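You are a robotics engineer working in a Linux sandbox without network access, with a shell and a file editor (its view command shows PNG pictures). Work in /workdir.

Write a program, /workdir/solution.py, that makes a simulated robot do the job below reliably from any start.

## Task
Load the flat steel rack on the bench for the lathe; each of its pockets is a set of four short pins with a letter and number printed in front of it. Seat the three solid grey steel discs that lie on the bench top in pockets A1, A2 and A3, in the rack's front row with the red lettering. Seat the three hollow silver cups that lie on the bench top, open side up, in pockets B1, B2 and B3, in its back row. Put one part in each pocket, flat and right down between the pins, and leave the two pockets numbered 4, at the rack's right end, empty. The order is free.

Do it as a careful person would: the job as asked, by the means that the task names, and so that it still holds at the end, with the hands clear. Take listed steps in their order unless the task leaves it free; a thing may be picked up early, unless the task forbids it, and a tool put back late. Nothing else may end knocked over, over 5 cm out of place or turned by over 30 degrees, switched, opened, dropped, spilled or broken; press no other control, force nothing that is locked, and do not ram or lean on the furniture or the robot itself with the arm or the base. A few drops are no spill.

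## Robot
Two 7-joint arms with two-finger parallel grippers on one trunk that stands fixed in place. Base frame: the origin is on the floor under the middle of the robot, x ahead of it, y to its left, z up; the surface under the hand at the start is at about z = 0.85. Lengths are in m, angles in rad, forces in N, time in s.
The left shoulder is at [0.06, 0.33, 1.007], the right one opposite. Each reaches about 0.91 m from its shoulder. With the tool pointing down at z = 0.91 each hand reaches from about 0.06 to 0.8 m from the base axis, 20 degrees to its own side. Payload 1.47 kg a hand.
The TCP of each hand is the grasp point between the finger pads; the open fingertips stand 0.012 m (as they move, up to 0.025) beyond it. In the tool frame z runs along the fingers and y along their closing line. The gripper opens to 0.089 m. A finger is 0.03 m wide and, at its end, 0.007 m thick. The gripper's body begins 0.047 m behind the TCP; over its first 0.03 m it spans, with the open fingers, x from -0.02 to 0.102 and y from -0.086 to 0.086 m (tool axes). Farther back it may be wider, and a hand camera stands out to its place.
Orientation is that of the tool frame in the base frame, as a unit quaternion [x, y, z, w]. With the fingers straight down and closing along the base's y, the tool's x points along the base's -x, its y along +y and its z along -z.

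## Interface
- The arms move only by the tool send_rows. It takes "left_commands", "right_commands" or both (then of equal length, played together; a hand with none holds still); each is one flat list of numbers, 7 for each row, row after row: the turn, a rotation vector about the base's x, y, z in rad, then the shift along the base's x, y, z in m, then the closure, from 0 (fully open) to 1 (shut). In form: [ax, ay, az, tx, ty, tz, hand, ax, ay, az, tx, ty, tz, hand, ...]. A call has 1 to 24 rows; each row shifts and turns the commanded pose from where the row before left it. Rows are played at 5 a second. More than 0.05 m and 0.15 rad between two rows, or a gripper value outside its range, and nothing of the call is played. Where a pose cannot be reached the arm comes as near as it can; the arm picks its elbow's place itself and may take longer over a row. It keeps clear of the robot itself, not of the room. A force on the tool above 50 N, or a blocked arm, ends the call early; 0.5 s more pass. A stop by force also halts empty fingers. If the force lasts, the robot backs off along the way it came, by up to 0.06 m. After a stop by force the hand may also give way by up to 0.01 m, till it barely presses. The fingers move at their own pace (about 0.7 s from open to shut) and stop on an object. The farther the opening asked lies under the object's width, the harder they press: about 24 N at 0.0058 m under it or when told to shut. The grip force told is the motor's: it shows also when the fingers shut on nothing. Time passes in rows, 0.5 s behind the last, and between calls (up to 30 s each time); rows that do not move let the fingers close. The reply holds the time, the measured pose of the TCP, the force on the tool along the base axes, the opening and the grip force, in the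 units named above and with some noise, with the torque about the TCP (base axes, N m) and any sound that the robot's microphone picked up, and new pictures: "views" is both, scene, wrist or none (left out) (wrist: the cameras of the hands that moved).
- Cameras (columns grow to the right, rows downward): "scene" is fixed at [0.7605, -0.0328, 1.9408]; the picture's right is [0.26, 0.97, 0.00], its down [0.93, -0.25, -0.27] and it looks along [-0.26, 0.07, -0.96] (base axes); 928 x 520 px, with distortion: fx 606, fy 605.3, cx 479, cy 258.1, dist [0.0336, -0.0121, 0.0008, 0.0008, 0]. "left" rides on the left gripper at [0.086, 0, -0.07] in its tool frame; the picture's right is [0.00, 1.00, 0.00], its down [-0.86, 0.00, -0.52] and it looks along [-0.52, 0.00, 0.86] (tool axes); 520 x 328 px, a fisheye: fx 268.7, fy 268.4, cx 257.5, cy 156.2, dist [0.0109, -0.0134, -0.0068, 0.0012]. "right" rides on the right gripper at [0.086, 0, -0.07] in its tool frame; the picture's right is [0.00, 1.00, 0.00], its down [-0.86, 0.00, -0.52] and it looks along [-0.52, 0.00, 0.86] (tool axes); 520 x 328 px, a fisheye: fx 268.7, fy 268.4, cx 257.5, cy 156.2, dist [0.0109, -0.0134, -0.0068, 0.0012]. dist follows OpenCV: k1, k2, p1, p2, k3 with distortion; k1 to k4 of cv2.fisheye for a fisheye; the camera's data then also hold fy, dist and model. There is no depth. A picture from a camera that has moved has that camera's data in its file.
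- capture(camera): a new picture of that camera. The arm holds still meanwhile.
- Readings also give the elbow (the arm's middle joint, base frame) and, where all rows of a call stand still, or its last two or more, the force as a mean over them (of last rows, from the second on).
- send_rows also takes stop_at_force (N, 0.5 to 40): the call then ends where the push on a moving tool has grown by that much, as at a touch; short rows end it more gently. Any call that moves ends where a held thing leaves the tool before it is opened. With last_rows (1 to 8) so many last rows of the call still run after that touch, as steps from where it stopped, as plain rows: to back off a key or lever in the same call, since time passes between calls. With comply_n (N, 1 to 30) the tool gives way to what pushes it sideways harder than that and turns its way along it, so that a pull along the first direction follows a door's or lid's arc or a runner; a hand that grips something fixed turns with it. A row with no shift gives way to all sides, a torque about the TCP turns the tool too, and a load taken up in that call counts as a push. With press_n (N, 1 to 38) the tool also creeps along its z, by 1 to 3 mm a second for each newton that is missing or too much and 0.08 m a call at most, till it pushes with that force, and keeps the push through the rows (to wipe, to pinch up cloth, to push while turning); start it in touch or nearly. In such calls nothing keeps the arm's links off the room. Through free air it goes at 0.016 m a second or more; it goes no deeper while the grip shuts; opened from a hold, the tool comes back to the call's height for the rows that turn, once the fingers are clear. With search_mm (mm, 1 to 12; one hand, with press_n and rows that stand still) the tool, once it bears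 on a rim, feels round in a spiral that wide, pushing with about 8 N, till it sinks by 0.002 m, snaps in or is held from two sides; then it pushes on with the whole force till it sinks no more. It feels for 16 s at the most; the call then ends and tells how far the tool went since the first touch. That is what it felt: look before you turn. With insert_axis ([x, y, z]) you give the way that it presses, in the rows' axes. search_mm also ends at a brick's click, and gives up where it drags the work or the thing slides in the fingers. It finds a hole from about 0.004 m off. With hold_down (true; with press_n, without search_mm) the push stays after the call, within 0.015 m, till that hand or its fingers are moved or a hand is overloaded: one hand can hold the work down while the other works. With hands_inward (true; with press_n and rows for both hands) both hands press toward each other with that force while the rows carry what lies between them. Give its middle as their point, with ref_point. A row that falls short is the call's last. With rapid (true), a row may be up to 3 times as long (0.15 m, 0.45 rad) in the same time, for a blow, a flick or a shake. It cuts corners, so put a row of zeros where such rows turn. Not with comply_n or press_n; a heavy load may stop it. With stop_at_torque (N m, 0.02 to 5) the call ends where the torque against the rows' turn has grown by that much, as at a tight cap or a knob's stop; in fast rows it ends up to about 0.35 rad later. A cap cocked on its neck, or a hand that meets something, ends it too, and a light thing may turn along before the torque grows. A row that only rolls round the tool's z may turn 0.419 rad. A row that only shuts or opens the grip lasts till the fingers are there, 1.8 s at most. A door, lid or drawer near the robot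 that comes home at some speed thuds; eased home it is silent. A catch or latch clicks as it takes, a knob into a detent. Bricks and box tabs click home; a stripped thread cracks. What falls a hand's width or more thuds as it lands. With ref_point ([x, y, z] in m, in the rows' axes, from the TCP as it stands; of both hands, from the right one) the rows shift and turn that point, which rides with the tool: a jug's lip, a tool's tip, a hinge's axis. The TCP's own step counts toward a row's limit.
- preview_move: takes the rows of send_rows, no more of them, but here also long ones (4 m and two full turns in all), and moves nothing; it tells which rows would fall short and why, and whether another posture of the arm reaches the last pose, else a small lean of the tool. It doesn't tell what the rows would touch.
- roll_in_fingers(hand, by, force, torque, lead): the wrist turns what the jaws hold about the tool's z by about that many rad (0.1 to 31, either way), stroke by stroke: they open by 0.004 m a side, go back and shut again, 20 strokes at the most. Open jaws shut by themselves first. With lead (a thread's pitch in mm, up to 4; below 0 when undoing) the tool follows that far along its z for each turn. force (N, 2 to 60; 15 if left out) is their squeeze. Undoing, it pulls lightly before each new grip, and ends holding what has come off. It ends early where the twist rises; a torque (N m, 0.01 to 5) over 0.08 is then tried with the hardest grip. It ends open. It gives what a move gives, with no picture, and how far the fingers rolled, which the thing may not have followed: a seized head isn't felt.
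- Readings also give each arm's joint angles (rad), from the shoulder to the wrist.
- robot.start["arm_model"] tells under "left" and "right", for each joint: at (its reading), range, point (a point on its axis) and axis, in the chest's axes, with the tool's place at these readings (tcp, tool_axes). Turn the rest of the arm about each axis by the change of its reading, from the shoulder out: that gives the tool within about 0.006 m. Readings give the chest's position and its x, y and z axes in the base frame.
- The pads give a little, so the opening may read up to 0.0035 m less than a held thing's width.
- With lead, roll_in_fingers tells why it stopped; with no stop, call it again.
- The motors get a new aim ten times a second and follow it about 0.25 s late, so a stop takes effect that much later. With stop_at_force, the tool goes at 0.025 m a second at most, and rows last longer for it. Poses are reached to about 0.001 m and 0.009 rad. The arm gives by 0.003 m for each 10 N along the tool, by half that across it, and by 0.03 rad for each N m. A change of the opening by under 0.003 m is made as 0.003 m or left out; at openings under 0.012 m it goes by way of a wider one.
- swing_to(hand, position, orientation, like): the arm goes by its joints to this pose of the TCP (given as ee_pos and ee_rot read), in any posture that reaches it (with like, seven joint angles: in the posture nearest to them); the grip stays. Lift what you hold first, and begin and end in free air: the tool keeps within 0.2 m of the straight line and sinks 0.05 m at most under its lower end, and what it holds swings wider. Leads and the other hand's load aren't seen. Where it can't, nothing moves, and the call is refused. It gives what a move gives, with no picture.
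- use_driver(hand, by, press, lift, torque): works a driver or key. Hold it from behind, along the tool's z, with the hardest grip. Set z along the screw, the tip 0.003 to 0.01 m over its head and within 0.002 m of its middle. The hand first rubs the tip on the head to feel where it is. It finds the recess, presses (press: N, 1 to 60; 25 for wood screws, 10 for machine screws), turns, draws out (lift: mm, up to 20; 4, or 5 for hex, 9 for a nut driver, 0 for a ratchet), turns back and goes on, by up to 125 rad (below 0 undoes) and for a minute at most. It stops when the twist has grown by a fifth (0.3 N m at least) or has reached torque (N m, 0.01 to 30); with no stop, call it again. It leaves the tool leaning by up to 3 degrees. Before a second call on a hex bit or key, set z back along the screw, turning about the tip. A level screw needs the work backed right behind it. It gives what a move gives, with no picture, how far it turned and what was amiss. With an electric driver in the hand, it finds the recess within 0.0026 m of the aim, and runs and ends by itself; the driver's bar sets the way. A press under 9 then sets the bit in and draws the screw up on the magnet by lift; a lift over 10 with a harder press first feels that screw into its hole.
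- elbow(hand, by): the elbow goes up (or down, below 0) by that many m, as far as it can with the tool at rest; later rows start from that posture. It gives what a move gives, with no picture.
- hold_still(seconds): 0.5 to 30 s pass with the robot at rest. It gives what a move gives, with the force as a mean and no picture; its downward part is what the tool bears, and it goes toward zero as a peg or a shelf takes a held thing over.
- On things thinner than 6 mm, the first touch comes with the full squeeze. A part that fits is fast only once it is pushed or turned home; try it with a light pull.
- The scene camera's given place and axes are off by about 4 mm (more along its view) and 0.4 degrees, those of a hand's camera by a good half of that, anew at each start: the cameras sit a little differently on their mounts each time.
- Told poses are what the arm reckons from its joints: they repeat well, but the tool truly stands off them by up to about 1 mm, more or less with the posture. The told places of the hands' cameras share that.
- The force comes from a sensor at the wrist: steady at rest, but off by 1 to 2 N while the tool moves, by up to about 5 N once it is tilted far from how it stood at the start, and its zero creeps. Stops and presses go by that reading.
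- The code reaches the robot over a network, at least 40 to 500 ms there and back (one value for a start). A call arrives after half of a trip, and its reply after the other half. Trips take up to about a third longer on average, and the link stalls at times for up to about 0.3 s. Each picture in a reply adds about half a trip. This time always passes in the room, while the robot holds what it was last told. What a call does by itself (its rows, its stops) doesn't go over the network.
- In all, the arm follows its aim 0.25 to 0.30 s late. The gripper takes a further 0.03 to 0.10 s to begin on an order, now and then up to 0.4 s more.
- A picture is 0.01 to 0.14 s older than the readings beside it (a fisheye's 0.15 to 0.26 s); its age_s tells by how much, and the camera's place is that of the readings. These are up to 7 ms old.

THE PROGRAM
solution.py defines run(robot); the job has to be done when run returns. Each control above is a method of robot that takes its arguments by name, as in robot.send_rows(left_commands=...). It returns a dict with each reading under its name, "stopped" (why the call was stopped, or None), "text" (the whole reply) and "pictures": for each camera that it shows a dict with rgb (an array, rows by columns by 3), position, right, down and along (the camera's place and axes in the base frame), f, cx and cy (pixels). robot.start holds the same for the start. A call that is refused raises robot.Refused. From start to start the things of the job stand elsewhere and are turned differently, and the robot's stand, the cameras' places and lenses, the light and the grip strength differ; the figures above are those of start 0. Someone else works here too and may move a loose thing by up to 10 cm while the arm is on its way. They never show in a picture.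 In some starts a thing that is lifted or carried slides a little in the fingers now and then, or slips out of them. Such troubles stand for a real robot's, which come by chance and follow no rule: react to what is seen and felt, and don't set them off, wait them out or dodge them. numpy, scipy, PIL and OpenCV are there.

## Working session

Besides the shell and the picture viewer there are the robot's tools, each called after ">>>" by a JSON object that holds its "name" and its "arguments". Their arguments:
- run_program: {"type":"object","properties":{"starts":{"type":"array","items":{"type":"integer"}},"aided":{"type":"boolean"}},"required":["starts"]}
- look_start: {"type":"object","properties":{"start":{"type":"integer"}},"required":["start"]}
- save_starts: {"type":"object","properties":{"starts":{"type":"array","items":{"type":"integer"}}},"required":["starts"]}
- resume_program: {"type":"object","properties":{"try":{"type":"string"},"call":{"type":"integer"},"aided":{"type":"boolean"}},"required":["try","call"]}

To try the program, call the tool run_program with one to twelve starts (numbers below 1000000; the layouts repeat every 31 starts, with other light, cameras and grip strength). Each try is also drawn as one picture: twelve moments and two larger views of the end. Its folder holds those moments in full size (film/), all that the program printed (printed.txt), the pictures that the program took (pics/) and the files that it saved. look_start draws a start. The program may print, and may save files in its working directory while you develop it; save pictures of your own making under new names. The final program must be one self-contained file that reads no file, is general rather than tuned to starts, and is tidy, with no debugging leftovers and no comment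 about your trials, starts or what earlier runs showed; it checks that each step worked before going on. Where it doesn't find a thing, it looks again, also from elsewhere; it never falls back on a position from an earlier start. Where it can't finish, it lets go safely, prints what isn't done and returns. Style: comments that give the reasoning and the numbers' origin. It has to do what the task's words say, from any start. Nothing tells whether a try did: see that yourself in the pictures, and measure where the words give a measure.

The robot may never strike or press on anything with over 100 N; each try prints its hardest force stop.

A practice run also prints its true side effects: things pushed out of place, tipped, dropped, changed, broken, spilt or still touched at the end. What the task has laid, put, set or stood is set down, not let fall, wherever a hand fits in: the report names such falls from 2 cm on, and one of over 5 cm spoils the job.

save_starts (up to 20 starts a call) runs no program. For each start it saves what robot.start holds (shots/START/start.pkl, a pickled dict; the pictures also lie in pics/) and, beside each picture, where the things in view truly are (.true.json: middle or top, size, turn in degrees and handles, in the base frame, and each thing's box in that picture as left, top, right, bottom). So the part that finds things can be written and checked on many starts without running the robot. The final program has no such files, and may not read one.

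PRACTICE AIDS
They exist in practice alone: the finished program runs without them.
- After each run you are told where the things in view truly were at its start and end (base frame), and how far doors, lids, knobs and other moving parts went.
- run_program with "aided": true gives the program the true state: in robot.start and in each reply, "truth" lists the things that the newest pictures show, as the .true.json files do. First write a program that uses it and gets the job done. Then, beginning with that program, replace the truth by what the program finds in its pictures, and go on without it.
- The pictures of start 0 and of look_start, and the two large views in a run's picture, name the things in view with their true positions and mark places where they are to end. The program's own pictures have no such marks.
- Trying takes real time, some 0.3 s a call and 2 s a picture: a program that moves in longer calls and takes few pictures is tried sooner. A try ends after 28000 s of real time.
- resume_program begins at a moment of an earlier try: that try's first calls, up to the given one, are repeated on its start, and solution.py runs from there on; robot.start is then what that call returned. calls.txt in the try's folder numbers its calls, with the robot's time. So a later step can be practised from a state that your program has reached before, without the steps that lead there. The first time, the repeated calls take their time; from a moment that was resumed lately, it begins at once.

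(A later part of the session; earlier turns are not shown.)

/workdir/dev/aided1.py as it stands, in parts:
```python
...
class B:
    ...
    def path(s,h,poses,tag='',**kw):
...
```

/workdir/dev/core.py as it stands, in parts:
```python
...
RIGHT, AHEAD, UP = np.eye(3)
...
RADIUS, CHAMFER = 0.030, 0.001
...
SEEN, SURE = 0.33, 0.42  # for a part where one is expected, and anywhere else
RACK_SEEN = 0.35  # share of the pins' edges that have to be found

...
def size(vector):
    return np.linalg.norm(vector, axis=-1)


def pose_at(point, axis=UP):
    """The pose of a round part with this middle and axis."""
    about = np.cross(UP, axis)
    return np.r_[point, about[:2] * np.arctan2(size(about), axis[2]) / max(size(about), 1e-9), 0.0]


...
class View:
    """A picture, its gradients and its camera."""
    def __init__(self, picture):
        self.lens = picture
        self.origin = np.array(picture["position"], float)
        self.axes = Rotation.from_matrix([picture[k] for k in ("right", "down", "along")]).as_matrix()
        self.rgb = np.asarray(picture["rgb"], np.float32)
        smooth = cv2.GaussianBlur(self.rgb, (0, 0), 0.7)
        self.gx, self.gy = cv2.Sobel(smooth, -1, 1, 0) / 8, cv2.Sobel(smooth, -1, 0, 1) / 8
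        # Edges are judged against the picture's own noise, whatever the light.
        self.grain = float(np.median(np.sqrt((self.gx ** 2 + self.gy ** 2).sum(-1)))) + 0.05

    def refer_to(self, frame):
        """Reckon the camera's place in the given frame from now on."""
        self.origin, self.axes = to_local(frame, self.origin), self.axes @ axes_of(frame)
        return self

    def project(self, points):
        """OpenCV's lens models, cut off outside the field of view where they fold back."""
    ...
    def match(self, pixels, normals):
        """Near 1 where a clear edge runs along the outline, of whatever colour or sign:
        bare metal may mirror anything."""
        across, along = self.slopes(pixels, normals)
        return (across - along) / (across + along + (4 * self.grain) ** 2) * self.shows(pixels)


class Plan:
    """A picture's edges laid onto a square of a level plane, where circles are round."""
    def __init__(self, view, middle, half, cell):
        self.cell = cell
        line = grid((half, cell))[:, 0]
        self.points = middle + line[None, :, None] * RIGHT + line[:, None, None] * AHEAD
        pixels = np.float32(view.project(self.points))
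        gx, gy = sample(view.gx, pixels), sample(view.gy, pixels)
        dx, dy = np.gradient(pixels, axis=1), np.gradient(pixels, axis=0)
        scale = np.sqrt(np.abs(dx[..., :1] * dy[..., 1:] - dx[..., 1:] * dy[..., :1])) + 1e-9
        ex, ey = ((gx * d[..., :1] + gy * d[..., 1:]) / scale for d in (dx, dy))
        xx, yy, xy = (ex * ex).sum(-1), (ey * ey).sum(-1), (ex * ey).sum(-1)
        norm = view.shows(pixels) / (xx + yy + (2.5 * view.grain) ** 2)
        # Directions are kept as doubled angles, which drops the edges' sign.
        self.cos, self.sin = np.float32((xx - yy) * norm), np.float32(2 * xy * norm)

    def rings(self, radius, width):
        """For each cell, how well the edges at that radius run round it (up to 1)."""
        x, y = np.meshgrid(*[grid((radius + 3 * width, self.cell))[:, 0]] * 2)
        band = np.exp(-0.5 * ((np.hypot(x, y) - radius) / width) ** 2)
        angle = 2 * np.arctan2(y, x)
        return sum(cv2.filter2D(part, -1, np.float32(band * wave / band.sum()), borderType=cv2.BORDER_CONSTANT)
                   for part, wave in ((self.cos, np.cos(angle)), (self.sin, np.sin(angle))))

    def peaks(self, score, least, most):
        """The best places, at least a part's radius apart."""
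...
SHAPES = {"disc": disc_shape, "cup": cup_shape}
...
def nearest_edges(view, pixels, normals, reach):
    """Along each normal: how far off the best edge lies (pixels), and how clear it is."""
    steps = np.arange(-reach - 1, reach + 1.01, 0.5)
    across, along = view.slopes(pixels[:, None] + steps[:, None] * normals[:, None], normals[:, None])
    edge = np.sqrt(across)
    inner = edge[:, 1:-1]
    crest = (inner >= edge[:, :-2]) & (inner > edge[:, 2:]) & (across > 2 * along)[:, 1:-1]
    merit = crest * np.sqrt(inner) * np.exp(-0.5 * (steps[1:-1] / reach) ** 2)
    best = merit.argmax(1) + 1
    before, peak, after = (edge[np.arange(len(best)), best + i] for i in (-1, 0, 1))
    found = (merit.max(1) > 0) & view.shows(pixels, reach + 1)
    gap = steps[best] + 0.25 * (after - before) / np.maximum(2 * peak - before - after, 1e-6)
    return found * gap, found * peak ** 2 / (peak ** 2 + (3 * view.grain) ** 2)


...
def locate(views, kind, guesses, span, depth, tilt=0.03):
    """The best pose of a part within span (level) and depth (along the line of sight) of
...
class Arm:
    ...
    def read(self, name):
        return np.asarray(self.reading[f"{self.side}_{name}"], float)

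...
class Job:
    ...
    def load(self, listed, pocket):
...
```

```bash
cd /workdir && sed -n 1000,1040p dev/core.py; grep -v "   rows" runs/005_start0/log.txt | head -150
```

```text
        return [f"{kind} in {pocket}" for kind in WANTED for pocket in self.empty(kind)]

    def work(self):
        self.survey()
        for _ in range(3):
            for kind in WANTED:
                for _ in range(15):
                    try:
                        if not self.empty(kind) or not (self.loose(kind) or self.search(kind)):
                            break
                        if self.empty(kind):
                            self.load(*self.next_move(kind))
                    except (Setback, self.robot.Refused) as setback:
                        print(f"Trying again: {setback}")
            self.inspect()
            if not self.missing():
                return

    def withdraw(self):
        for arm in self.arms:
            try:
                if not arm.parked:
                    arm.park()
            except (Setback, self.robot.Refused) as setback:
                print(f"Not parked: {setback}")


def run(robot):
    job = Job(robot)
    try:
        job.work()
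    except (Setback, robot.Refused) as setback:
        print(f"Giving up: {setback}")
    job.withdraw()
    missing = job.missing()
    print("Not done: " + ", ".join(missing) if missing else "All six parts are seated.")
[0 0.0] search_rack [  664.4  -198.7   862.2    -0.      0.  -1572.5] (4.0s)
[7 20.2] search_rack [  664.4  -198.6   862.3    -0.      0.  -1572.6] (3.4s)
[7 20.2] parts_in_scene cup [  21.  -166.5    1.5] t[0. 0.] <cup err [ 1.  -1.5  0.5] tilt 0>; cup [-139.5 -166.5    1.5] t[0. 0.] <cup err [ 0.5 -1.5  0.5] tilt 0>; cup [-300.  -168.     1.5] t[0. 0.] <cup err [ 0.  -3.   0.5] tilt 0>; disc [-397.5 -282.     1. ] t[0. 0.] <disc err [ 2.5 -1.  -1. ] tilt 0>; disc [   7.5 -270.     1. ] t[0. 0.] <disc err [ 1.5 -2.  -1. ] tilt 0>; disc [ 216.  -292.5    1. ] t[0. 0.] <disc err [ 0.   0.5 -1. ] tilt 0> (1.2s)
[7 20.2] survey ended (9.2s)
[7 20.2] next_move =========== cup [  21.  -166.5    1.5] t[0. 0.] <cup err [ 1.  -1.5  0.5] tilt 0> -> B3 (0.0s)
[11 32.3] look #2 right [  61.3 -105.5  130.1] (0.0s)
[11 32.3] fit_rack [ 2.3  0.8  3.4 -0.2 -3.   2.2] (1.4s)
[14 37.3] look #3 right [  20.5 -220.9  130.5] (0.0s)
[14 37.3] flat_parts 0.61 cup [  19.7 -164.8    1.8] t[ 0.2 -0.1] <cup err [-0.3  0.2  0.8] tilt 0>; 0.55 disc [   5.9 -267.7    1.5] t[-0.5  0.2] <disc err [-0.1  0.3 -0.5] tilt 0> (0.9s)
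[14 37.3] plan_grip heading -0.00 z [  0.   34.3 -93.9] offset [ 0. -5. 15.] (0.4s)
[18 43.2] look #4 right [  19.3 -169.8   58.8] (0.0s)
[18 43.2] locate 0.54 cup [  20.1 -164.9    1.2] t[0.1 0. ] <cup err [0.1 0.1 0.2] tilt 0> (0.2s)
[21 46.2] look #5 right [  19.3 -169.8   58.7] (0.0s)
[21 46.2] locate 0.55 cup [  20.1 -165.1    0.8] t[-0.1  0.1] <cup err [ 0.1 -0.1 -0.2] tilt 0> (0.2s)
[24 50.8] look #6 right [  20.9 -170.2   15.8] (0.0s)
[24 50.8] locate 0.52 cup [  20.3 -165.6    0.5] t[-0.4  0.2] <cup err [ 0.3 -0.6 -0.5] tilt 0> (0.3s)
[30 60.3] look #7 right [56.9 46.1 59.4] (0.0s)
[30 60.3] locate 0.45 cup [57.1 51.3 44.5] t[0.2 0.7] <cup err [ 1.1  0.3 -0.5] tilt 0> (0.6s)
[30 60.3] fit_rack [ 0.6  0.2  0.2 -0.4 -0.1 -0.4] (0.0s)
[33 63.7] look #8 right [54.8 44.7 53. ] (0.0s)
[33 63.7] locate 0.44 cup [55.1 50.1 38. ] t[ 0.3 -0. ] <cup err [0.1 0.1 0. ] tilt 0> (0.7s)
[33 63.7] fit_rack [ 0.3  0.2  0.1 -0.5  0.1 -0.3] (0.0s)
[37 71.4] look #9 right [55.3 45.4 28.1] (0.0s)
[37 71.4] locate 0.45 cup [55.8 50.8 13.2] t[0.  0.9] <cup err [ 0.8 -0.2 -0.8] tilt 0> (0.3s)
[37 71.4] fit_rack [ 0.7  0.1  0.2 -0.4 -0.3 -0.2] (0.0s)
[41 76.4] look #10 right [55.3 45.  70. ] (0.0s)
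[41 76.4] locate 0.51 cup [55.1 50.2 13. ] t[0.2 0.9] <cup err [0.1 0.2 0. ] tilt 0> (0.2s)
[41 76.4] load ended (5.7s)
[41 76.4] next_move =========== cup [-139.5 -166.5    1.5] t[0. 0.] <cup err [ 0.5 -1.5  0.5] tilt 0> -> B2 (0.0s)
[46 83.8] look #11 right [-139.1 -221.7  129.5] (0.0s)
[46 83.8] flat_parts 0.61 cup [-140.3 -164.9    2.2] t[0.2 0.1] <cup err [-0.3  0.1  1.2] tilt 0>; 0.50 disc [   5.7 -267.1    1.4] t[-0.1 -0.1] <disc err [-0.3  0.9 -0.6] tilt 0> (0.9s)
[46 83.8] plan_grip heading -0.00 z [  0.   34.3 -93.9] offset [ 0. -5. 15.] (0.4s)
[50 89.8] look #12 right [-140.5 -170.2   58.3] (0.0s)
[50 89.8] locate 0.53 cup [-139.9 -164.9    0.6] t[0.5 0.1] <cup err [ 0.1  0.1 -0.4] tilt 0> (0.2s)
[53 92.8] look #13 right [-140.4 -170.4   58.2] (0.0s)
[53 92.8] locate 0.53 cup [-139.9 -165.1    0.3] t[0.4 0.2] <cup err [ 0.1 -0.1 -0.7] tilt 0> (0.1s)
[56 97.5] look #14 right [-138.9 -170.2   16.7] (0.0s)
[56 97.5] locate 0.48 cup [-139.6 -165.1    0.7] t[0.1 0.2] <cup err [ 0.4 -0.1 -0.3] tilt 0> (0.2s)
[62 107.1] look #15 right [-53.6  44.9  60.1] (0.0s)
[62 107.1] locate 0.44 cup [-53.4  49.1  42.6] t[-1.1  0.7] <cup err [ 0.6 -0.9 -2.4] tilt 0> (0.5s)
[62 107.1] fit_rack [ 0.2  0.2 -0.2 -0.4  0.4  0.2] (0.0s)
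[65 110.5] look #16 right [-55.7  45.9  55.1] (0.0s)
[65 110.5] locate 0.46 cup [-55.4  50.7  38.6] t[0.3 0.7] <cup err [ 0.6 -0.3 -1.4] tilt 1> (0.6s)
[65 110.5] fit_rack [ 0.5  0.1 -0.  -0.2  0.7  0.3] (0.0s)
[68 113.8] look #17 right [-54.4  44.7  53.9] (0.0s)
[68 113.8] locate 0.48 cup [-54.2  50.   37.6] t[0.4 0.1] <cup err [ 0.8 -0.  -1.4] tilt 1> (0.7s)
[68 113.8] fit_rack [ 0.3  0.3  0.1 -0.4  0.4 -0.2] (0.0s)
[72 121.5] look #18 right [-54.7  45.3  28.8] (0.0s)
[72 121.5] locate 0.48 cup [-54.5  50.9  12.9] t[-0.3 -0.1] <cup err [ 0.5 -0.1 -1.1] tilt 0> (1.3s)
[72 121.5] fit_rack [ 0.3  0.2 -0.1 -0.6  0.1  0.2] (0.0s)
[76 127.5] look #19 right [-54.5  45.3  70.4] (0.0s)
[76 127.5] locate 0.46 cup [-54.5  50.6  11.9] t[-0.  -0.2] <cup err [ 0.5 -0.4 -1.1] tilt 0> (0.1s)
[76 127.5] load ended (5.6s)
[76 127.5] next_move =========== cup [-300.  -168.     1.5] t[0. 0.] <cup err [ 0.  -3.   0.5] tilt 0> -> B1 (0.0s)
[81 136.2] look #20 right [-299.7 -223.1  130.3] (0.0s)
[81 136.2] flat_parts 0.57 cup [-300.2 -164.5    1.9] t[ 0.1 -0. ] <cup err [-0.2  0.5  0.9] tilt 0> (0.5s)
[81 136.2] plan_grip heading -0.00 z [  0.   34.3 -93.9] offset [ 0. -5. 15.] (0.3s)
[85 141.8] look #21 right [-299.6 -170.3   58.8] (0.0s)
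[85 141.8] locate 0.54 cup [-300.2 -164.4    1.4] t[0.4 0. ] <cup err [-0.2  0.6  0.4] tilt 0> (0.1s)
[88 144.9] look #22 right [-300.3 -168.9   59.1] (0.0s)
[88 144.9] locate 0.48 cup [-300.  -165.1   -0.1] t[ 0.6 -0. ] <cup err [-0.  -0.1 -1.1] tilt 0> (0.1s)
[91 149.6] look #23 right [-300.2 -170.1   16.4] (0.0s)
[91 149.6] locate 0.47 cup [-299.5 -165.3    0.1] t[0.8 0.4] <cup err [ 0.5 -0.3 -0.9] tilt 0> (0.4s)
[97 160.5] look #24 right [-165.8   45.5   60.6] (0.0s)
[97 160.5] locate 0.46 cup [-165.8   50.1   41.7] t[-1.   0.5] <cup err [ 0.2  0.1 -0.3] tilt 1> (0.7s)
[97 160.5] fit_rack [ 0.   0.3 -0.1  0.2  0.7  0.5] (0.0s)
[100 164.0] look #25 right [-164.6   45.1   56.4] (0.0s)
[100 164.0] locate 0.44 cup [-164.3   50.3   38. ] t[0.2 1.1] <cup err [0.7 0.3 0. ] tilt 1> (0.6s)
[100 164.0] fit_rack [ 0.4  0.3 -0.  -0.1  0.5  1.3] (0.0s)
[104 171.6] look #26 right [-165.3   45.8   31.9] (0.0s)
[104 171.6] locate 0.41 cup [-165.1   51.4   13.6] t[0.2 1.3] <cup err [-0.1  0.4 -0.4] tilt 1> (1.2s)
[104 171.6] locate 0.41 cup [-165.1   51.4   13.6] t[0.2 1.4] <cup err [-0.1  0.4 -0.4] tilt 1> (6.5s)
[104 171.6] fit_rack [ 0.4  0.3 -0.1  0.1  1.   0.7] (0.0s)
[108 184.3] look #27 right [-164.7   45.4   73.7] (0.0s)
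[108 184.3] locate 0.48 cup [-165.1   51.    12.2] t[0.5 1.2] <cup err [-0.1 -0.  -0.8] tilt 0> (0.3s)
[108 184.3] load ended (11.3s)
[108 184.3] next_move =========== disc [-397.5 -282.     1. ] t[0. 0.] <disc err [ 2.5 -1.  -1. ] tilt 0> -> A1 (0.0s)
[113 192.8] look #28 right [-396.9 -335.6  130.3] (0.0s)
[113 192.8] flat_parts 0.79 disc [-400.4 -280.3   -3.3] t[0. 0.] <disc err [-0.4  0.7 -5.3] tilt 0> (0.4s)
[113 192.8] plan_grip heading -0.00 z [  0.   34.3 -93.9] offset [ 0. -5. 20.] (0.3s)
[117 199.7] look #29 right [-399.4 -285.    62.3] (0.0s)
[117 199.7] locate 0.75 disc [-400.3 -280.4    0.6] t[-0.3 -0.1] <disc err [-0.3  0.6 -1.4] tilt 0> (0.1s)
[120 202.6] look #30 right [-400.1 -284.8   64.8] (0.0s)
[120 202.6] locate 0.72 disc [-400.2 -280.5    0.7] t[-0.5 -0. ] <disc err [-0.2  0.5 -1.3] tilt 0> (0.1s)
[123 207.8] look #31 right [-400.5 -285.2   22.1] (0.0s)
[123 207.8] locate 0.77 disc [-400.1 -280.7    0.8] t[-0.4 -0. ] <disc err [-0.1  0.3 -1.2] tilt 0> (0.1s)
[129 218.3] look #32 right [-165.4  -55.1   65.6] (0.0s)
[129 218.3] locate 0.58 disc [-165.3  -50.3   44.2] t[ 0.2 -0.4] <disc err [-0.3 -0.3 -0.8] tilt 1> (0.1s)
[129 218.3] fit_rack [ 0.3  0.3  0.1 -0.   0.8  0.9] (0.0s)
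[133 225.9] look #33 right [-166.   -55.3   34.7] (0.0s)
[133 225.9] locate 0.52 disc [-166.2  -50.3   13.1] t[ 0.1 -0.7] <disc err [-0.2  0.7 -0.9] tilt 0> (0.1s)
[133 225.9] fit_rack [ 0.1  0.4  0.1 -0.2  0.7  0.7] (0.0s)
[137 230.8] look #34 right [-166.   -55.2   75.7] (0.0s)
[137 230.8] locate 0.59 disc [-166.3  -52.6    9.2] t[ 0.2 -0.5] <disc err [-0.3 -2.6 -4.8] tilt 0> (0.0s)
[137 230.8] load ended (1.6s)
[137 230.8] next_move =========== disc [   5.9 -267.7    1.5] t[-0.5  0.2] <disc err [-0.1  0.3 -0.5] tilt 0> -> A2 (0.0s)
[142 237.7] look #35 right [   5.5 -323.   130.5] (0.0s)
[142 237.7] flat_parts none (0.5s)
[145 241.2] look #36 right [ -43.8 -362.9  129.7] (0.0s)
[148 244.4] look #37 right [  55.2 -362.7  130.1] (0.0s)
[148 244.4] locate 0.39 disc [   5.1 -268.9    5.4] t[0.6 0.1] <disc err [-0.9 -0.9  3.4] tilt 0> (1.4s)
[148 244.4] locate 0.13 disc [ -40.1 -345.    12.4] t[-20.2  12.1] <disc err [-46.1 -77.   10.4] tilt 0> (1.0s)
[148 244.4] locate 0.14 disc [ 131.3 -346.2   18.1] t[-27.3 -15.5] <disc err [-84.7 -53.2  16.1] tilt 0> (1.2s)
[148 244.4] leaning_part None (3.7s)
[148 244.4] load ended (4.3s)
[148 244.4] next_move =========== disc [ 216.  -292.5    1. ] t[0. 0.] <disc err [ 0.   0.5 -1. ] tilt 0> -> A3 (0.0s)
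[151 251.7] look #38 right [ 216.6 -346.9  130.1] (0.0s)
[151 251.7] flat_parts 0.62 disc [ 215.2 -293.8    1.1] t[0. 0.] <disc err [-0.8 -0.8 -0.9] tilt 0> (0.5s)
[151 251.7] plan_grip heading 0.40 z [-13.4  31.6 -93.9] offset [ 1.9 -4.6 15. ] (0.3s)
[155 257.5] look #39 right [ 217.1 -298.6   59. ] (0.0s)
[155 257.5] locate 0.58 disc [ 216.3 -293.     1.8] t[-0.2 -0. ] <disc err [ 0.3  0.  -0.2] tilt 0> (0.1s)
[158 260.4] look #40 right [ 218.4 -297.8   58.9] (0.0s)
[158 260.4] locate 0.60 disc [ 216.1 -292.9    1.8] t[-0.  0.] <disc err [ 0.1  0.1 -0.2] tilt 0> (0.1s)
[161 264.9] look #41 right [ 218.1 -297.6   16.7] (0.0s)
[161 264.9] locate 0.70 disc [ 215.9 -293.1    1.4] t[ 0.1 -0. ] <disc err [-0.1 -0.1 -0.6] tilt 0> (0.1s)
[167 274.6] look #42 right [ 55.5 -54.8  61. ] (0.0s)
[167 274.6] locate 0.46 disc [ 55.5 -50.   45.6] t[-0.1  0.4] <disc err [ 0.5  0.  -0.4] tilt 0> (0.1s)
[167 274.6] fit_rack [ 0.3  0.1  0.  -0.3 -0.5 -0.3] (0.0s)
[171 282.4] look #43 right [ 55.7 -54.6  28.7] (0.0s)
[171 282.4] locate 0.48 disc [ 55.9 -49.8  13.5] t[-0.1  0.3] <disc err [-0.1  0.2 -0.5] tilt 0> (0.1s)
[171 282.4] fit_rack [ 0.4  0.2  0.1 -0.2 -0.1 -0.6] (0.0s)
[175 287.1] look #44 right [ 56.  -54.6  70.3] (0.0s)
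[175 287.1] locate 0.39 disc [ 55.7 -49.5  14. ] t[-0.2  0.3] <disc err [-0.3  0.5 -0. ] tilt 0> (0.1s)
[175 287.1] load ended (1.8s)
[180 294.3] look #45 right [ 379.6 -294.3  130.9] (0.0s)
[180 294.3] flat_parts none (0.6s)
[183 298.0] look #46 right [ 330.1 -334.9  130. ] (0.0s)
[186 301.3] look #47 right [ 430.2 -334.9  130.1] (0.0s)
[186 301.3] locate 0.09 disc [ 337.8 -342.6   13.5] t[-30.1  -0. ] <disc err [331.8 -74.6  11.5] tilt 0> (1.6s)
[186 301.3] locate 0.08 disc [ 424.3 -339.    17.9] t[-29.4   0.1] <disc err [418.3 -71.   15.9] tilt 0> (1.2s)
[186 301.3] locate 0.18 disc [ 301.  -345.9    3.7] t[-25.6  15.7] <disc err [295.  -77.9   1.7] tilt 0> (1.4s)
[186 301.3] leaning_part None (4.2s)
[189 309.7] look #48 right [ 189.8 -294.7  129.7] (0.0s)
[189 309.7] flat_parts none (0.8s)
[192 313.5] look #49 right [ 140.5 -335.4  130. ] (0.0s)
[195 316.8] look #50 right [ 240.  -335.3  129.8] (0.0s)
[195 316.8] locate 0.12 disc [ 145.2 -346.7    3.9] t[-30.8   0.2] <disc err [139.2 -78.7   1.9] tilt 0> (1.4s)
[195 316.8] locate 0.08 disc [ 228.8 -340.8   17.6] t[-30.7  -0.1] <disc err [222.8 -72.8  15.6] tilt 0> (1.3s)
[195 316.8] locate 0.15 disc [ 264.2 -340.4   13.4] t[-26.9 -15. ] <disc err [258.2 -72.4  11.4] tilt 0> (1.5s)
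[195 316.8] leaning_part None (4.3s)
[198 326.0] look #51 right [  -0.  -295.3  129.8] (0.0s)
[198 326.0] flat_parts none (0.7s)
[201 329.6] look #52 right [ -49.7 -334.7  130.8] (0.0s)
[204 333.7] look #53 right [  48.9 -335.   130. ] (0.0s)
[204 333.7] locate 0.10 disc [ -38.9 -341.1   17.9] t[-32.    0.1] <disc err [-44.9 -73.1  15.9] tilt 0> (1.3s)
[204 333.7] locate 0.11 disc [  45.3 -343.6    8.4] t[-26.8 -16.4] <disc err [ 39.3 -75.6   6.4] tilt 0> (1.5s)
[204 333.7] locate 0.27 disc [   4.7 -267.4    1.9] t[-0.3  0.1] <disc err [-1.3  0.6 -0.1] tilt 0> (1.6s)
[204 333.7] leaning_part None (4.5s)
[207 343.0] look #54 right [-188.9 -295.   129.9] (0.0s)
[207 343.0] flat_parts none (0.8s)
```

```bash
cd /workdir && cat > dev/t_chroma.py <<'EOF'
import sys,time,pickle; sys.path.insert(0,'dev')
import core
from core import *
np.set_printoptions(precision=2,suppress=True,linewidth=220)
V=[]
for r in sys.argv[1:]:
    V+=[(r,v) for v in pickle.load(open(f'runs/{r}/views.pkl','rb'))]
M=np.array([[1,1,1],[1,0,-1],[1,-2,1]],np.float32).T
def mk(v,mode,sl,sc,floor):
    w=View(v['pic']);w.origin,w.axes=v['origin'],v['axes']
    if mode=='white':
        o=w.rgb@M
        sm=np.dstack([cv2.GaussianBlur(o[...,0],(0,0),sl),cv2.GaussianBlur(o[...,1:],(0,0),sc)])
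        gx,gy=cv2.Sobel(sm,-1,1,0)/8,cv2.Sobel(sm,-1,0,1)/8
        g=np.percentile(np.hypot(gx,gy).reshape(-1,3),35,axis=0).astype(np.float32)+0.05
        w.gx,w.gy=gx/g,gy/g
        w.grain=floor/4
    else: w.grain*=floor/4
    return w
for cfg in [('old',0,0,4),('old',0,0,2),('white',.7,.7,7),('white',.7,.7,4),('white',.7,1.2,7),('white',.7,1.2,4),('white',1,1.5,4)]:
    S={}
    for r,v in V:
        w=mk(v,*cfg)
        for k,c,t in v['true']:
            d=size((c-w.origin)[:2])
            if d>0.075 or t>3:continue
            p,s=locate([w],k,[pose_at(c)],0.002,0.002)
            S.setdefault((k,v['caller'].split('/')[0]),[]).append([s,size((p[:3]-c)[:2])*1000,abs(p[2]-c[2])*1000])
        if v['caller'].startswith('find') and v['n']%3==0:
            pl=Plan(w,np.r_[w.origin[:2],0.015],0.15,0.001)
            for top in pl.peaks(pl.rings(RADIUS-CHAMFER/2,0.001),0.0,4):
                if min(size((top-c)[:2]) for k,c,t in v['true'])>0.04:
                    S.setdefault(('clutter',''),[]).append([-max(locate([w],k,[pose_at(top-0.014*UP)],0.002,0.003)[1] for k in SHAPES),0,0])
    print(cfg)
    for k in sorted(S):
        a=np.array(S[k]);print('   ',k,len(a),'low',np.sort(a[:,0])[:4],'med %.2f'%np.median(a[:,0]),'err',a[:,1:].mean(0),a[:,1:].max(0))
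EOF
export OMP_NUM_THREADS=1 OPENBLAS_NUM_THREADS=1; time python3 dev/t_chroma.py 005_start0 005_start2
```

```text
('old', 0, 0, 4)
    ('clutter', '') 74 low [-0.23 -0.22 -0.22 -0.21] med -0.16 err [0. 0.] [0. 0.]
    ('cup', 'find') 6 low [0.57 0.61 0.61 0.67] med 0.64 err [0.66 0.67] [1.63 0.99]
    ('cup', 'inspect') 15 low [0.62 0.62 0.63 0.63] med 0.67 err [0.54 0.46] [0.96 0.82]
    ('cup', 'load') 11 low [0.42 0.45 0.46 0.46] med 0.49 err [0.42 1.15] [1.94 2.82]
    ('cup', 'pick') 18 low [0.45 0.47 0.48 0.51] med 0.56 err [1.01 0.72] [2.33 1.76]
    ('cup', 'seat') 32 low [0.25 0.25 0.26 0.29] med 0.45 err [0.59 1.2 ] [1.37 2.4 ]
    ('disc', 'find') 29 low [0.17 0.2  0.2  0.25] med 0.49 err [1.07 0.29] [2.38 1.39]
    ('disc', 'inspect') 1 low [0.59] med 0.59 err [0.85 0.27] [0.85 0.27]
    ('disc', 'load') 5 low [0.38 0.46 0.59 0.64] med 0.59 err [0.98 1.59] [2.6  4.55]
    ('disc', 'pick') 18 low [0.56 0.58 0.59 0.59] med 0.74 err [1.01 1.07] [3.03 2.51]
    ('disc', 'seat') 13 low [0.46 0.48 0.54 0.55] med 0.59 err [0.55 0.9 ] [0.82 1.71]
('old', 0, 0, 2)
    ('clutter', '') 75 low [-0.33 -0.28 -0.27 -0.26] med -0.20 err [0. 0.] [0. 0.]
    ('cup', 'find') 6 low [0.69 0.73 0.74 0.74] med 0.74 err [0.67 0.71] [1.65 1.05]
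    ('cup', 'inspect') 15 low [0.72 0.72 0.73 0.74] med 0.77 err [0.5  0.48] [0.96 0.93]
    ('cup', 'load') 11 low [0.47 0.49 0.52 0.52] med 0.59 err [0.51 1.53] [2.17 2.93]
    ('cup', 'pick') 18 low [0.58 0.6  0.63 0.66] med 0.68 err [0.99 0.51] [1.9  1.26]
    ('cup', 'seat') 32 low [0.27 0.28 0.28 0.31] med 0.60 err [0.59 1.18] [1.24 2.39]
    ('disc', 'find') 29 low [0.31 0.37 0.4  0.45] med 0.64 err [1.17 0.32] [2.5 1.4]
    ('disc', 'inspect') 1 low [0.72] med 0.72 err [0.86 0.25] [0.86 0.25]
    ('disc', 'load') 5 low [0.55 0.6  0.74 0.75] med 0.74 err [1.08 1.38] [2.61 4.58]
    ('disc', 'pick') 18 low [0.72 0.72 0.73 0.79] med 0.85 err [1.07 1.07] [3.03 2.5 ]
    ('disc', 'seat') 13 low [0.62 0.63 0.65 0.65] med 0.70 err [0.56 0.95] [0.93 1.47]
('white', 0.7, 0.7, 7)
    ('clutter', '') 75 low [-0.21 -0.21 -0.21 -0.2 ] med -0.15 err [0. 0.] [0. 0.]
    ('cup', 'find') 6 low [0.51 0.55 0.55 0.64] med 0.60 err [0.65 0.67] [1.63 1.  ]
    ('cup', 'inspect') 15 low [0.57 0.57 0.58 0.58] med 0.62 err [0.53 0.47] [0.97 0.81]
    ('cup', 'load') 11 low [0.39 0.41 0.43 0.43] med 0.46 err [0.42 1.15] [1.92 2.88]
    ('cup', 'pick') 18 low [0.4  0.42 0.42 0.45] med 0.51 err [1.   0.76] [2.33 1.77]
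    ('cup', 'seat') 32 low [0.24 0.24 0.25 0.29] med 0.40 err [0.58 1.22] [1.4  2.38]
    ('disc', 'find') 29 low [0.17 0.17 0.18 0.23] med 0.44 err [1.08 0.32] [2.35 1.42]
    ('disc', 'inspect') 1 low [0.56] med 0.56 err [1.67 0.29] [1.67 0.29]
    ('disc', 'load') 5 low [0.35 0.45 0.53 0.59] med 0.53 err [1.07 1.46] [2.61 4.48]
    ('disc', 'pick') 18 low [0.52 0.52 0.55 0.55] med 0.70 err [1.   1.08] [3.03 2.66]
    ('disc', 'seat') 13 low [0.41 0.42 0.49 0.52] med 0.57 err [0.56 0.9 ] [0.92 1.69]
('white', 0.7, 0.7, 4)
    ('clutter', '') 74 low [-0.27 -0.26 -0.24 -0.24] med -0.19 err [0. 0.] [0. 0.]
    ('cup', 'find') 6 low [0.63 0.67 0.67 0.7 ] med 0.69 err [0.66 0.7 ] [1.64 1.03]
    ('cup', 'inspect') 15 low [0.67 0.67 0.68 0.68] med 0.72 err [0.54 0.43] [0.95 0.82]
    ('cup', 'load') 11 low [0.45 0.48 0.49 0.52] med 0.52 err [0.49 1.49] [1.91 2.97]
    ('cup', 'pick') 18 low [0.52 0.54 0.55 0.58] med 0.62 err [0.95 0.62] [1.92 1.32]
    ('cup', 'seat') 32 low [0.26 0.26 0.27 0.3 ] med 0.52 err [0.58 1.25] [1.36 2.37]
    ('disc', 'find') 29 low [0.3  0.3  0.33 0.39] med 0.57 err [1.04 0.36] [2.48 1.45]
    ('disc', 'inspect') 1 low [0.67] med 0.67 err [1.66 0.39] [1.66 0.39]
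    ('disc', 'load') 5 low [0.5  0.58 0.68 0.7 ] med 0.68 err [1.07 1.47] [2.62 4.52]
    ('disc', 'pick') 18 low [0.69 0.7  0.7  0.7 ] med 0.82 err [1.04 1.04] [3.02 2.52]
    ('disc', 'seat') 13 low [0.56 0.56 0.61 0.63] med 0.69 err [0.56 0.97] [0.93 1.47]
('white', 0.7, 1.2, 7)
    ('clutter', '') 76 low [-0.23 -0.21 -0.21 -0.21] med -0.16 err [0. 0.] [0. 0.]
    ('cup', 'find') 6 low [0.52 0.55 0.55 0.64] med 0.60 err [0.64 0.67] [1.63 0.98]
    ('cup', 'inspect') 15 low [0.57 0.58 0.58 0.58] med 0.62 err [0.52 0.46] [0.96 0.82]
    ('cup', 'load') 11 low [0.39 0.42 0.43 0.43] med 0.47 err [0.42 1.13] [1.92 2.81]
    ('cup', 'pick') 18 low [0.41 0.43 0.43 0.46] med 0.52 err [1.   0.77] [2.31 1.75]
    ('cup', 'seat') 32 low [0.24 0.25 0.25 0.29] med 0.40 err [0.59 1.32] [1.39 2.36]
    ('disc', 'find') 29 low [0.2  0.2  0.23 0.27] med 0.45 err [1.   0.34] [2.46 1.39]
    ('disc', 'inspect') 1 low [0.57] med 0.57 err [1.67 0.34] [1.67 0.34]
    ('disc', 'load') 5 low [0.36 0.46 0.55 0.59] med 0.55 err [1.07 1.46] [2.61 4.52]
    ('disc', 'pick') 18 low [0.54 0.55 0.57 0.58] med 0.71 err [1.   1.07] [3.04 2.65]
    ('disc', 'seat') 13 low [0.42 0.43 0.5  0.54] med 0.58 err [0.56 0.9 ] [0.87 1.68]
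('white', 0.7, 1.2, 4)
    ('clutter', '') 75 low [-0.28 -0.25 -0.24 -0.24] med -0.18 err [0. 0.] [0. 0.]
    ('cup', 'find') 6 low [0.63 0.67 0.67 0.71] med 0.69 err [0.66 0.71] [1.64 1.02]
    ('cup', 'inspect') 15 low [0.67 0.67 0.69 0.69] med 0.73 err [0.54 0.42] [0.96 0.84]
    ('cup', 'load') 11 low [0.45 0.48 0.49 0.52] med 0.53 err [0.5  1.55] [2.17 2.92]
    ('cup', 'pick') 18 low [0.53 0.55 0.57 0.59] med 0.63 err [1.04 0.74] [2.25 1.68]
    ('cup', 'seat') 32 low [0.27 0.27 0.27 0.31] med 0.53 err [0.58 1.26] [1.35 2.37]
    ('disc', 'find') 29 low [0.36 0.36 0.4  0.45] med 0.59 err [1.  0.4] [2.46 1.43]
    ('disc', 'inspect') 1 low [0.68] med 0.68 err [0.87 0.11] [0.87 0.11]
    ('disc', 'load') 5 low [0.51 0.6  0.69 0.71] med 0.69 err [1.07 1.47] [2.62 4.53]
    ('disc', 'pick') 18 low [0.72 0.73 0.73 0.73] med 0.83 err [1.03 1.02] [3.03 2.51]
    ('disc', 'seat') 13 low [0.57 0.58 0.62 0.66] med 0.71 err [0.57 0.98] [0.95 1.69]
('white', 1, 1.5, 4)
    ('clutter', '') 75 low [-0.32 -0.26 -0.25 -0.25] med -0.20 err [0. 0.] [0. 0.]
    ('cup', 'find') 6 low [0.65 0.69 0.69 0.7 ] med 0.69 err [0.63 0.68] [1.64 1.11]
    ('cup', 'inspect') 15 low [0.69 0.69 0.69 0.7 ] med 0.74 err [0.49 0.47] [1.04 0.81]
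    ('cup', 'load') 11 low [0.47 0.48 0.51 0.51] med 0.54 err [0.53 0.78] [2.19 2.2 ]
    ('cup', 'pick') 18 low [0.55 0.57 0.6  0.61] med 0.64 err [1.03 0.57] [2.08 1.95]
    ('cup', 'seat') 32 low [0.26 0.27 0.27 0.31] med 0.53 err [0.62 1.2 ] [1.52 2.72]
    ('disc', 'find') 29 low [0.42 0.42 0.46 0.49] med 0.63 err [1.06 0.41] [2.52 1.38]
    ('disc', 'inspect') 1 low [0.7] med 0.70 err [0.88 0.14] [0.88 0.14]
    ('disc', 'load') 5 low [0.54 0.64 0.66 0.74] med 0.66 err [1.47 2.58] [2.72 4.58]
    ('disc', 'pick') 18 low [0.74 0.74 0.75 0.78] med 0.84 err [1.03 1.14] [3.01 2.74]
    ('disc', 'seat') 13 low [0.6  0.61 0.63 0.68] med 0.70 err [0.54 0.9 ] [0.86 1.69]
real	2m25.161s
user	2m7.391s
sys	0m2.270s
```

```bash
cd /workdir && cat > /tmp/a.py <<'EOF'
import sys,pickle; sys.path.insert(0,'dev')
from core import *
V={v['n']:v for v in pickle.load(open('runs/005_start0/views.pkl','rb'))}
out=[]
M=np.array([[1,1,1],[1,0,-1],[1,-2,1]],np.float32).T
for n in (35,36,44):
    v=V[n];w=View(v['pic']);w.origin,w.axes=v['origin'],v['axes']
    c=min(v['true'],key=lambda t:size((t[1]-w.origin)[:2]))[1]
    p=w.project(c+0.014*UP).astype(int)
    cr=lambda im:cv2.resize(cv2.getRectSubPix(np.float32(im),(170,170),(float(p[0]),float(p[1]))),None,fx=2,fy=2,interpolation=cv2.INTER_CUBIC)
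    o=w.rgb@M
    row=[cr(w.rgb[...,::-1])]
    for i,(s,g) in enumerate([(1,3),(1.5,12),(1.5,12)]):
        a=cr(cv2.GaussianBlur(o[...,i],(0,0),s));a=(a-np.median(a))*(1.5 if i==0 else g)+128
        row.append(np.dstack([a]*3))
    out.append(np.hstack(row))
    sm=cv2.GaussianBlur(o,(0,0),.7)
    print(np.percentile(np.hypot(cv2.Sobel(sm,-1,1,0)/8,cv2.Sobel(sm,-1,0,1)/8).reshape(-1,3),[20,35,50],axis=0))
cv2.imwrite('dev/m.png',np.clip(np.vstack(out),0,255))
EOF
python3 /tmp/a.py
```

```text
[[1.80964541 0.34405185 0.58155241]
 [2.56041614 0.47982782 0.81023076]
 [3.31650829 0.60884476 1.03247738]]
[[1.89322884 0.3471415  0.58307828]
 [2.67691299 0.48463634 0.81015414]
 [3.48463023 0.61649165 1.03108859]]
[[2.37457218 0.35912904 0.5883852 ]
 [3.4675588  0.50358081 0.82204937]
 [4.74206352 0.64491567 1.04873568]][ WARN:0@14.959] global loadsave.cpp:1063 imwrite_ Unsupported depth image for selected encoder is fallbacked to CV_8U.
```

View /workdir/dev/m.png

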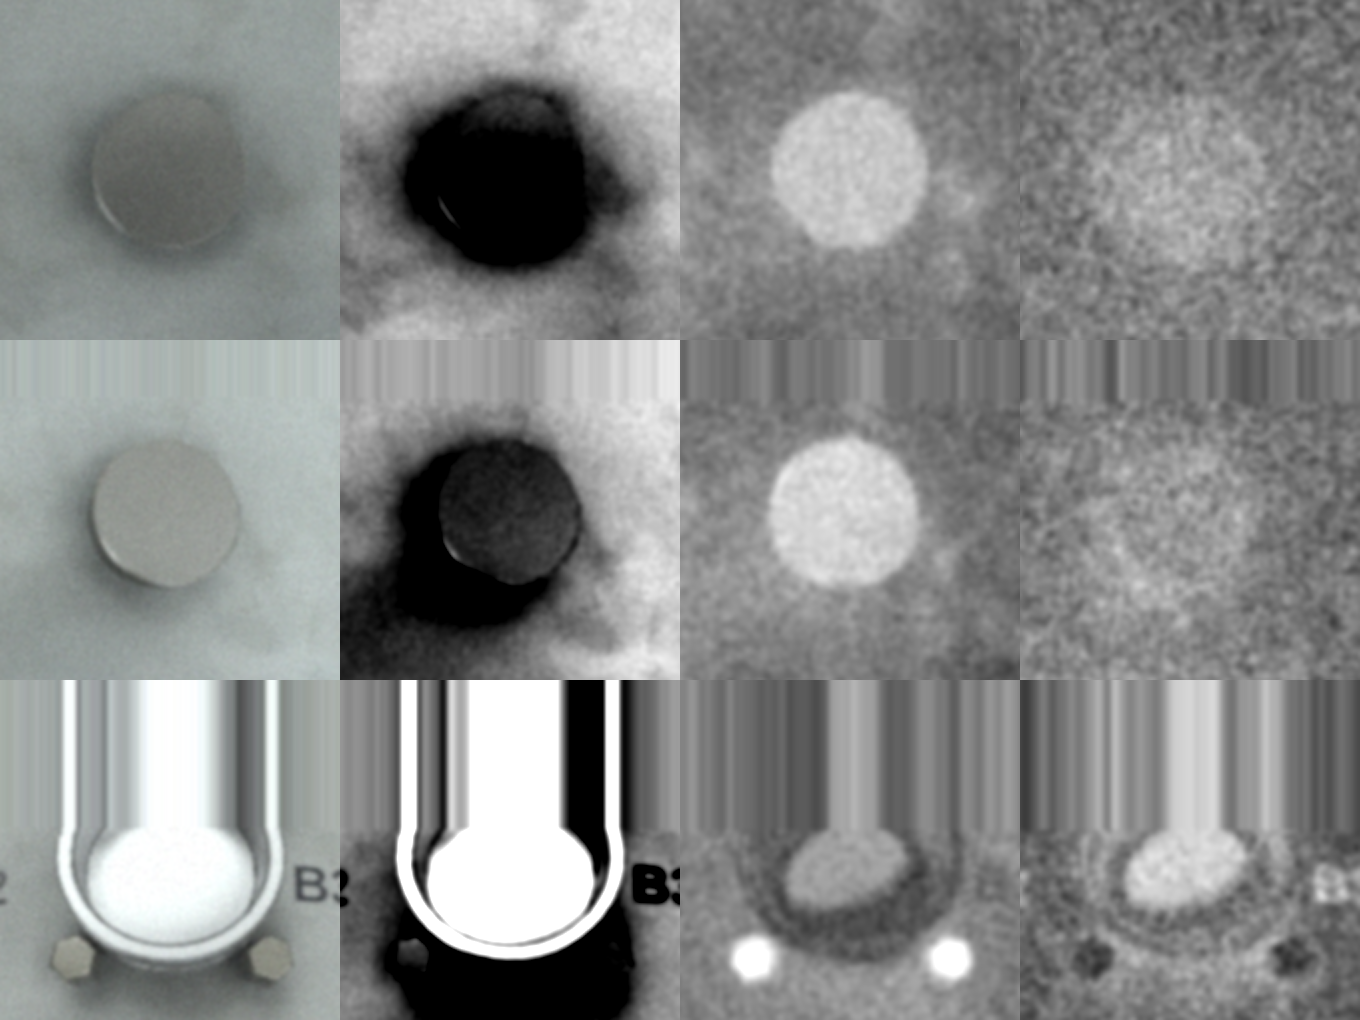

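```bash
cd /workdir && cat dev/t_scene2.py; cat > /tmp/p.py <<'EOF'
s=open('/workdir/dev/core.py').read()
old=s[s.index("        smooth = cv2.GaussianBlur(self.rgb, (0, 0), 0.7)"):s.index("    def refer_to(self, frame):")]
new='''        # Grey steel may be just as bright as its own shadow and differ from it only in hue. So
        # brightness and two hues each count in units of their own noise, whatever the light.
        channels = (self.rgb @ np.float32(mix) for mix in ([1, 1, 1], [1, 0, -1], [1, -2, 1]))
        smooth = np.dstack([cv2.GaussianBlur(channel, (0, 0), blur) for channel, blur in zip(channels, BLUR[picture["model"]=="fisheye"])])
        gx, gy = cv2.Sobel(smooth, -1, 1, 0), cv2.Sobel(smooth, -1, 0, 1)
        noise = np.float32(np.percentile(np.hypot(gx, gy), 35, axis=(0, 1)) + 0.4)
        self.gx, self.gy = gx / noise, gy / noise

'''
s=s.replace(old,new)
s=s.replace("(4 * self.grain) ** 2","FAINT ** 2").replace("(2.5 * view.grain) ** 2","FAINT2 ** 2").replace("(3 * view.grain) ** 2","FAINT3 ** 2")
s=s.replace("RACK_SEEN = 0.35 ","BLUR={True:(1,1.5,1.5),False:(.7,1.2,1.2)}\nFAINT,FAINT2,FAINT3=4,4,5\nRACK_SEEN = 0.35 ")
open('/workdir/dev/core.py','w').write(s)
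EOF
cp dev/core.py dev/core_005.py; python3 /tmp/p.py; sed -n 150,175p dev/core.py
```

```text
import sys,time; sys.path.insert(0,'dev')
from core import *
from lib import load,rackframe
np.set_printoptions(precision=1,suppress=True,linewidth=220)
for s in range(40):
    d,t=load(s);o,u,v_=rackframe(t)
    t0=time.time()
    v=View(d['pictures']['scene'])
    x=search_rack(v);t1=time.time()
    if x is None: print(s,'NONE');continue
    v.refer_to(x);out=[]
    for p in parts_in_scene(v):
        top=p.pose[:3]+HEIGHT[p.kind]/2*UP
        face = sample(v.rgb, v.project(top + np.arange(0.012, 0.0255, 0.002)[:, None, None] * ROUND)).mean(-1)
        tt=[(k['name'][0],np.linalg.norm((np.array(k['centre'])-o)@np.array([u,v_]).T-p.pose[:2])) for k in t if k['name'] in('steel billet','turned bearing cup')]
        k,e=min(tt,key=lambda a:a[1])
        out.append(f"{'ok' if (k=='s')==(p.kind=='disc') else 'WRONG'}-{k}{face.std()/face.mean():.2f}/{e*1000:.0f}" if e<0.02 else f"X({p.pose[0]:.2f},{p.pose[1]:.2f})")
    print(s,(x[:3]-o-[0,0,.862])*1000,f'{np.degrees(x[5]):.1f} {t1-t0:.1f}s {time.time()-t1:.1f}s',*out)
    def sits_in(self, pocket):
        """A part caught on a pin tilts by 0.28 rad or more, with its foot 8 mm or more up."""
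        offset = self.foot - POCKETS[pocket]
        return size(offset[:2]) < 0.006 and offset[2] < 0.005 and self.tilt < 0.12

    @property
    def done(self):
        return any(self.sits_in(pocket) for pocket in WANTED[self.kind])


# --------------------------------------------------------------------- pictures

def sample(image, pixels):
    return cv2.remap(image, pixels.astype(np.float32), None, cv2.INTER_LINEAR,
                     borderMode=cv2.BORDER_REPLICATE)


class View:
    """A picture, its gradients and its camera."""

    def __init__(self, picture):
        self.lens = picture
        self.origin = np.array(picture["position"], float)
        self.axes = Rotation.from_matrix([picture[k] for k in ("right", "down", "along")]).as_matrix()
        self.rgb = np.asarray(picture["rgb"], np.float32)
        # Grey steel may be just as bright as its own shadow and differ from it only in hue. So
```

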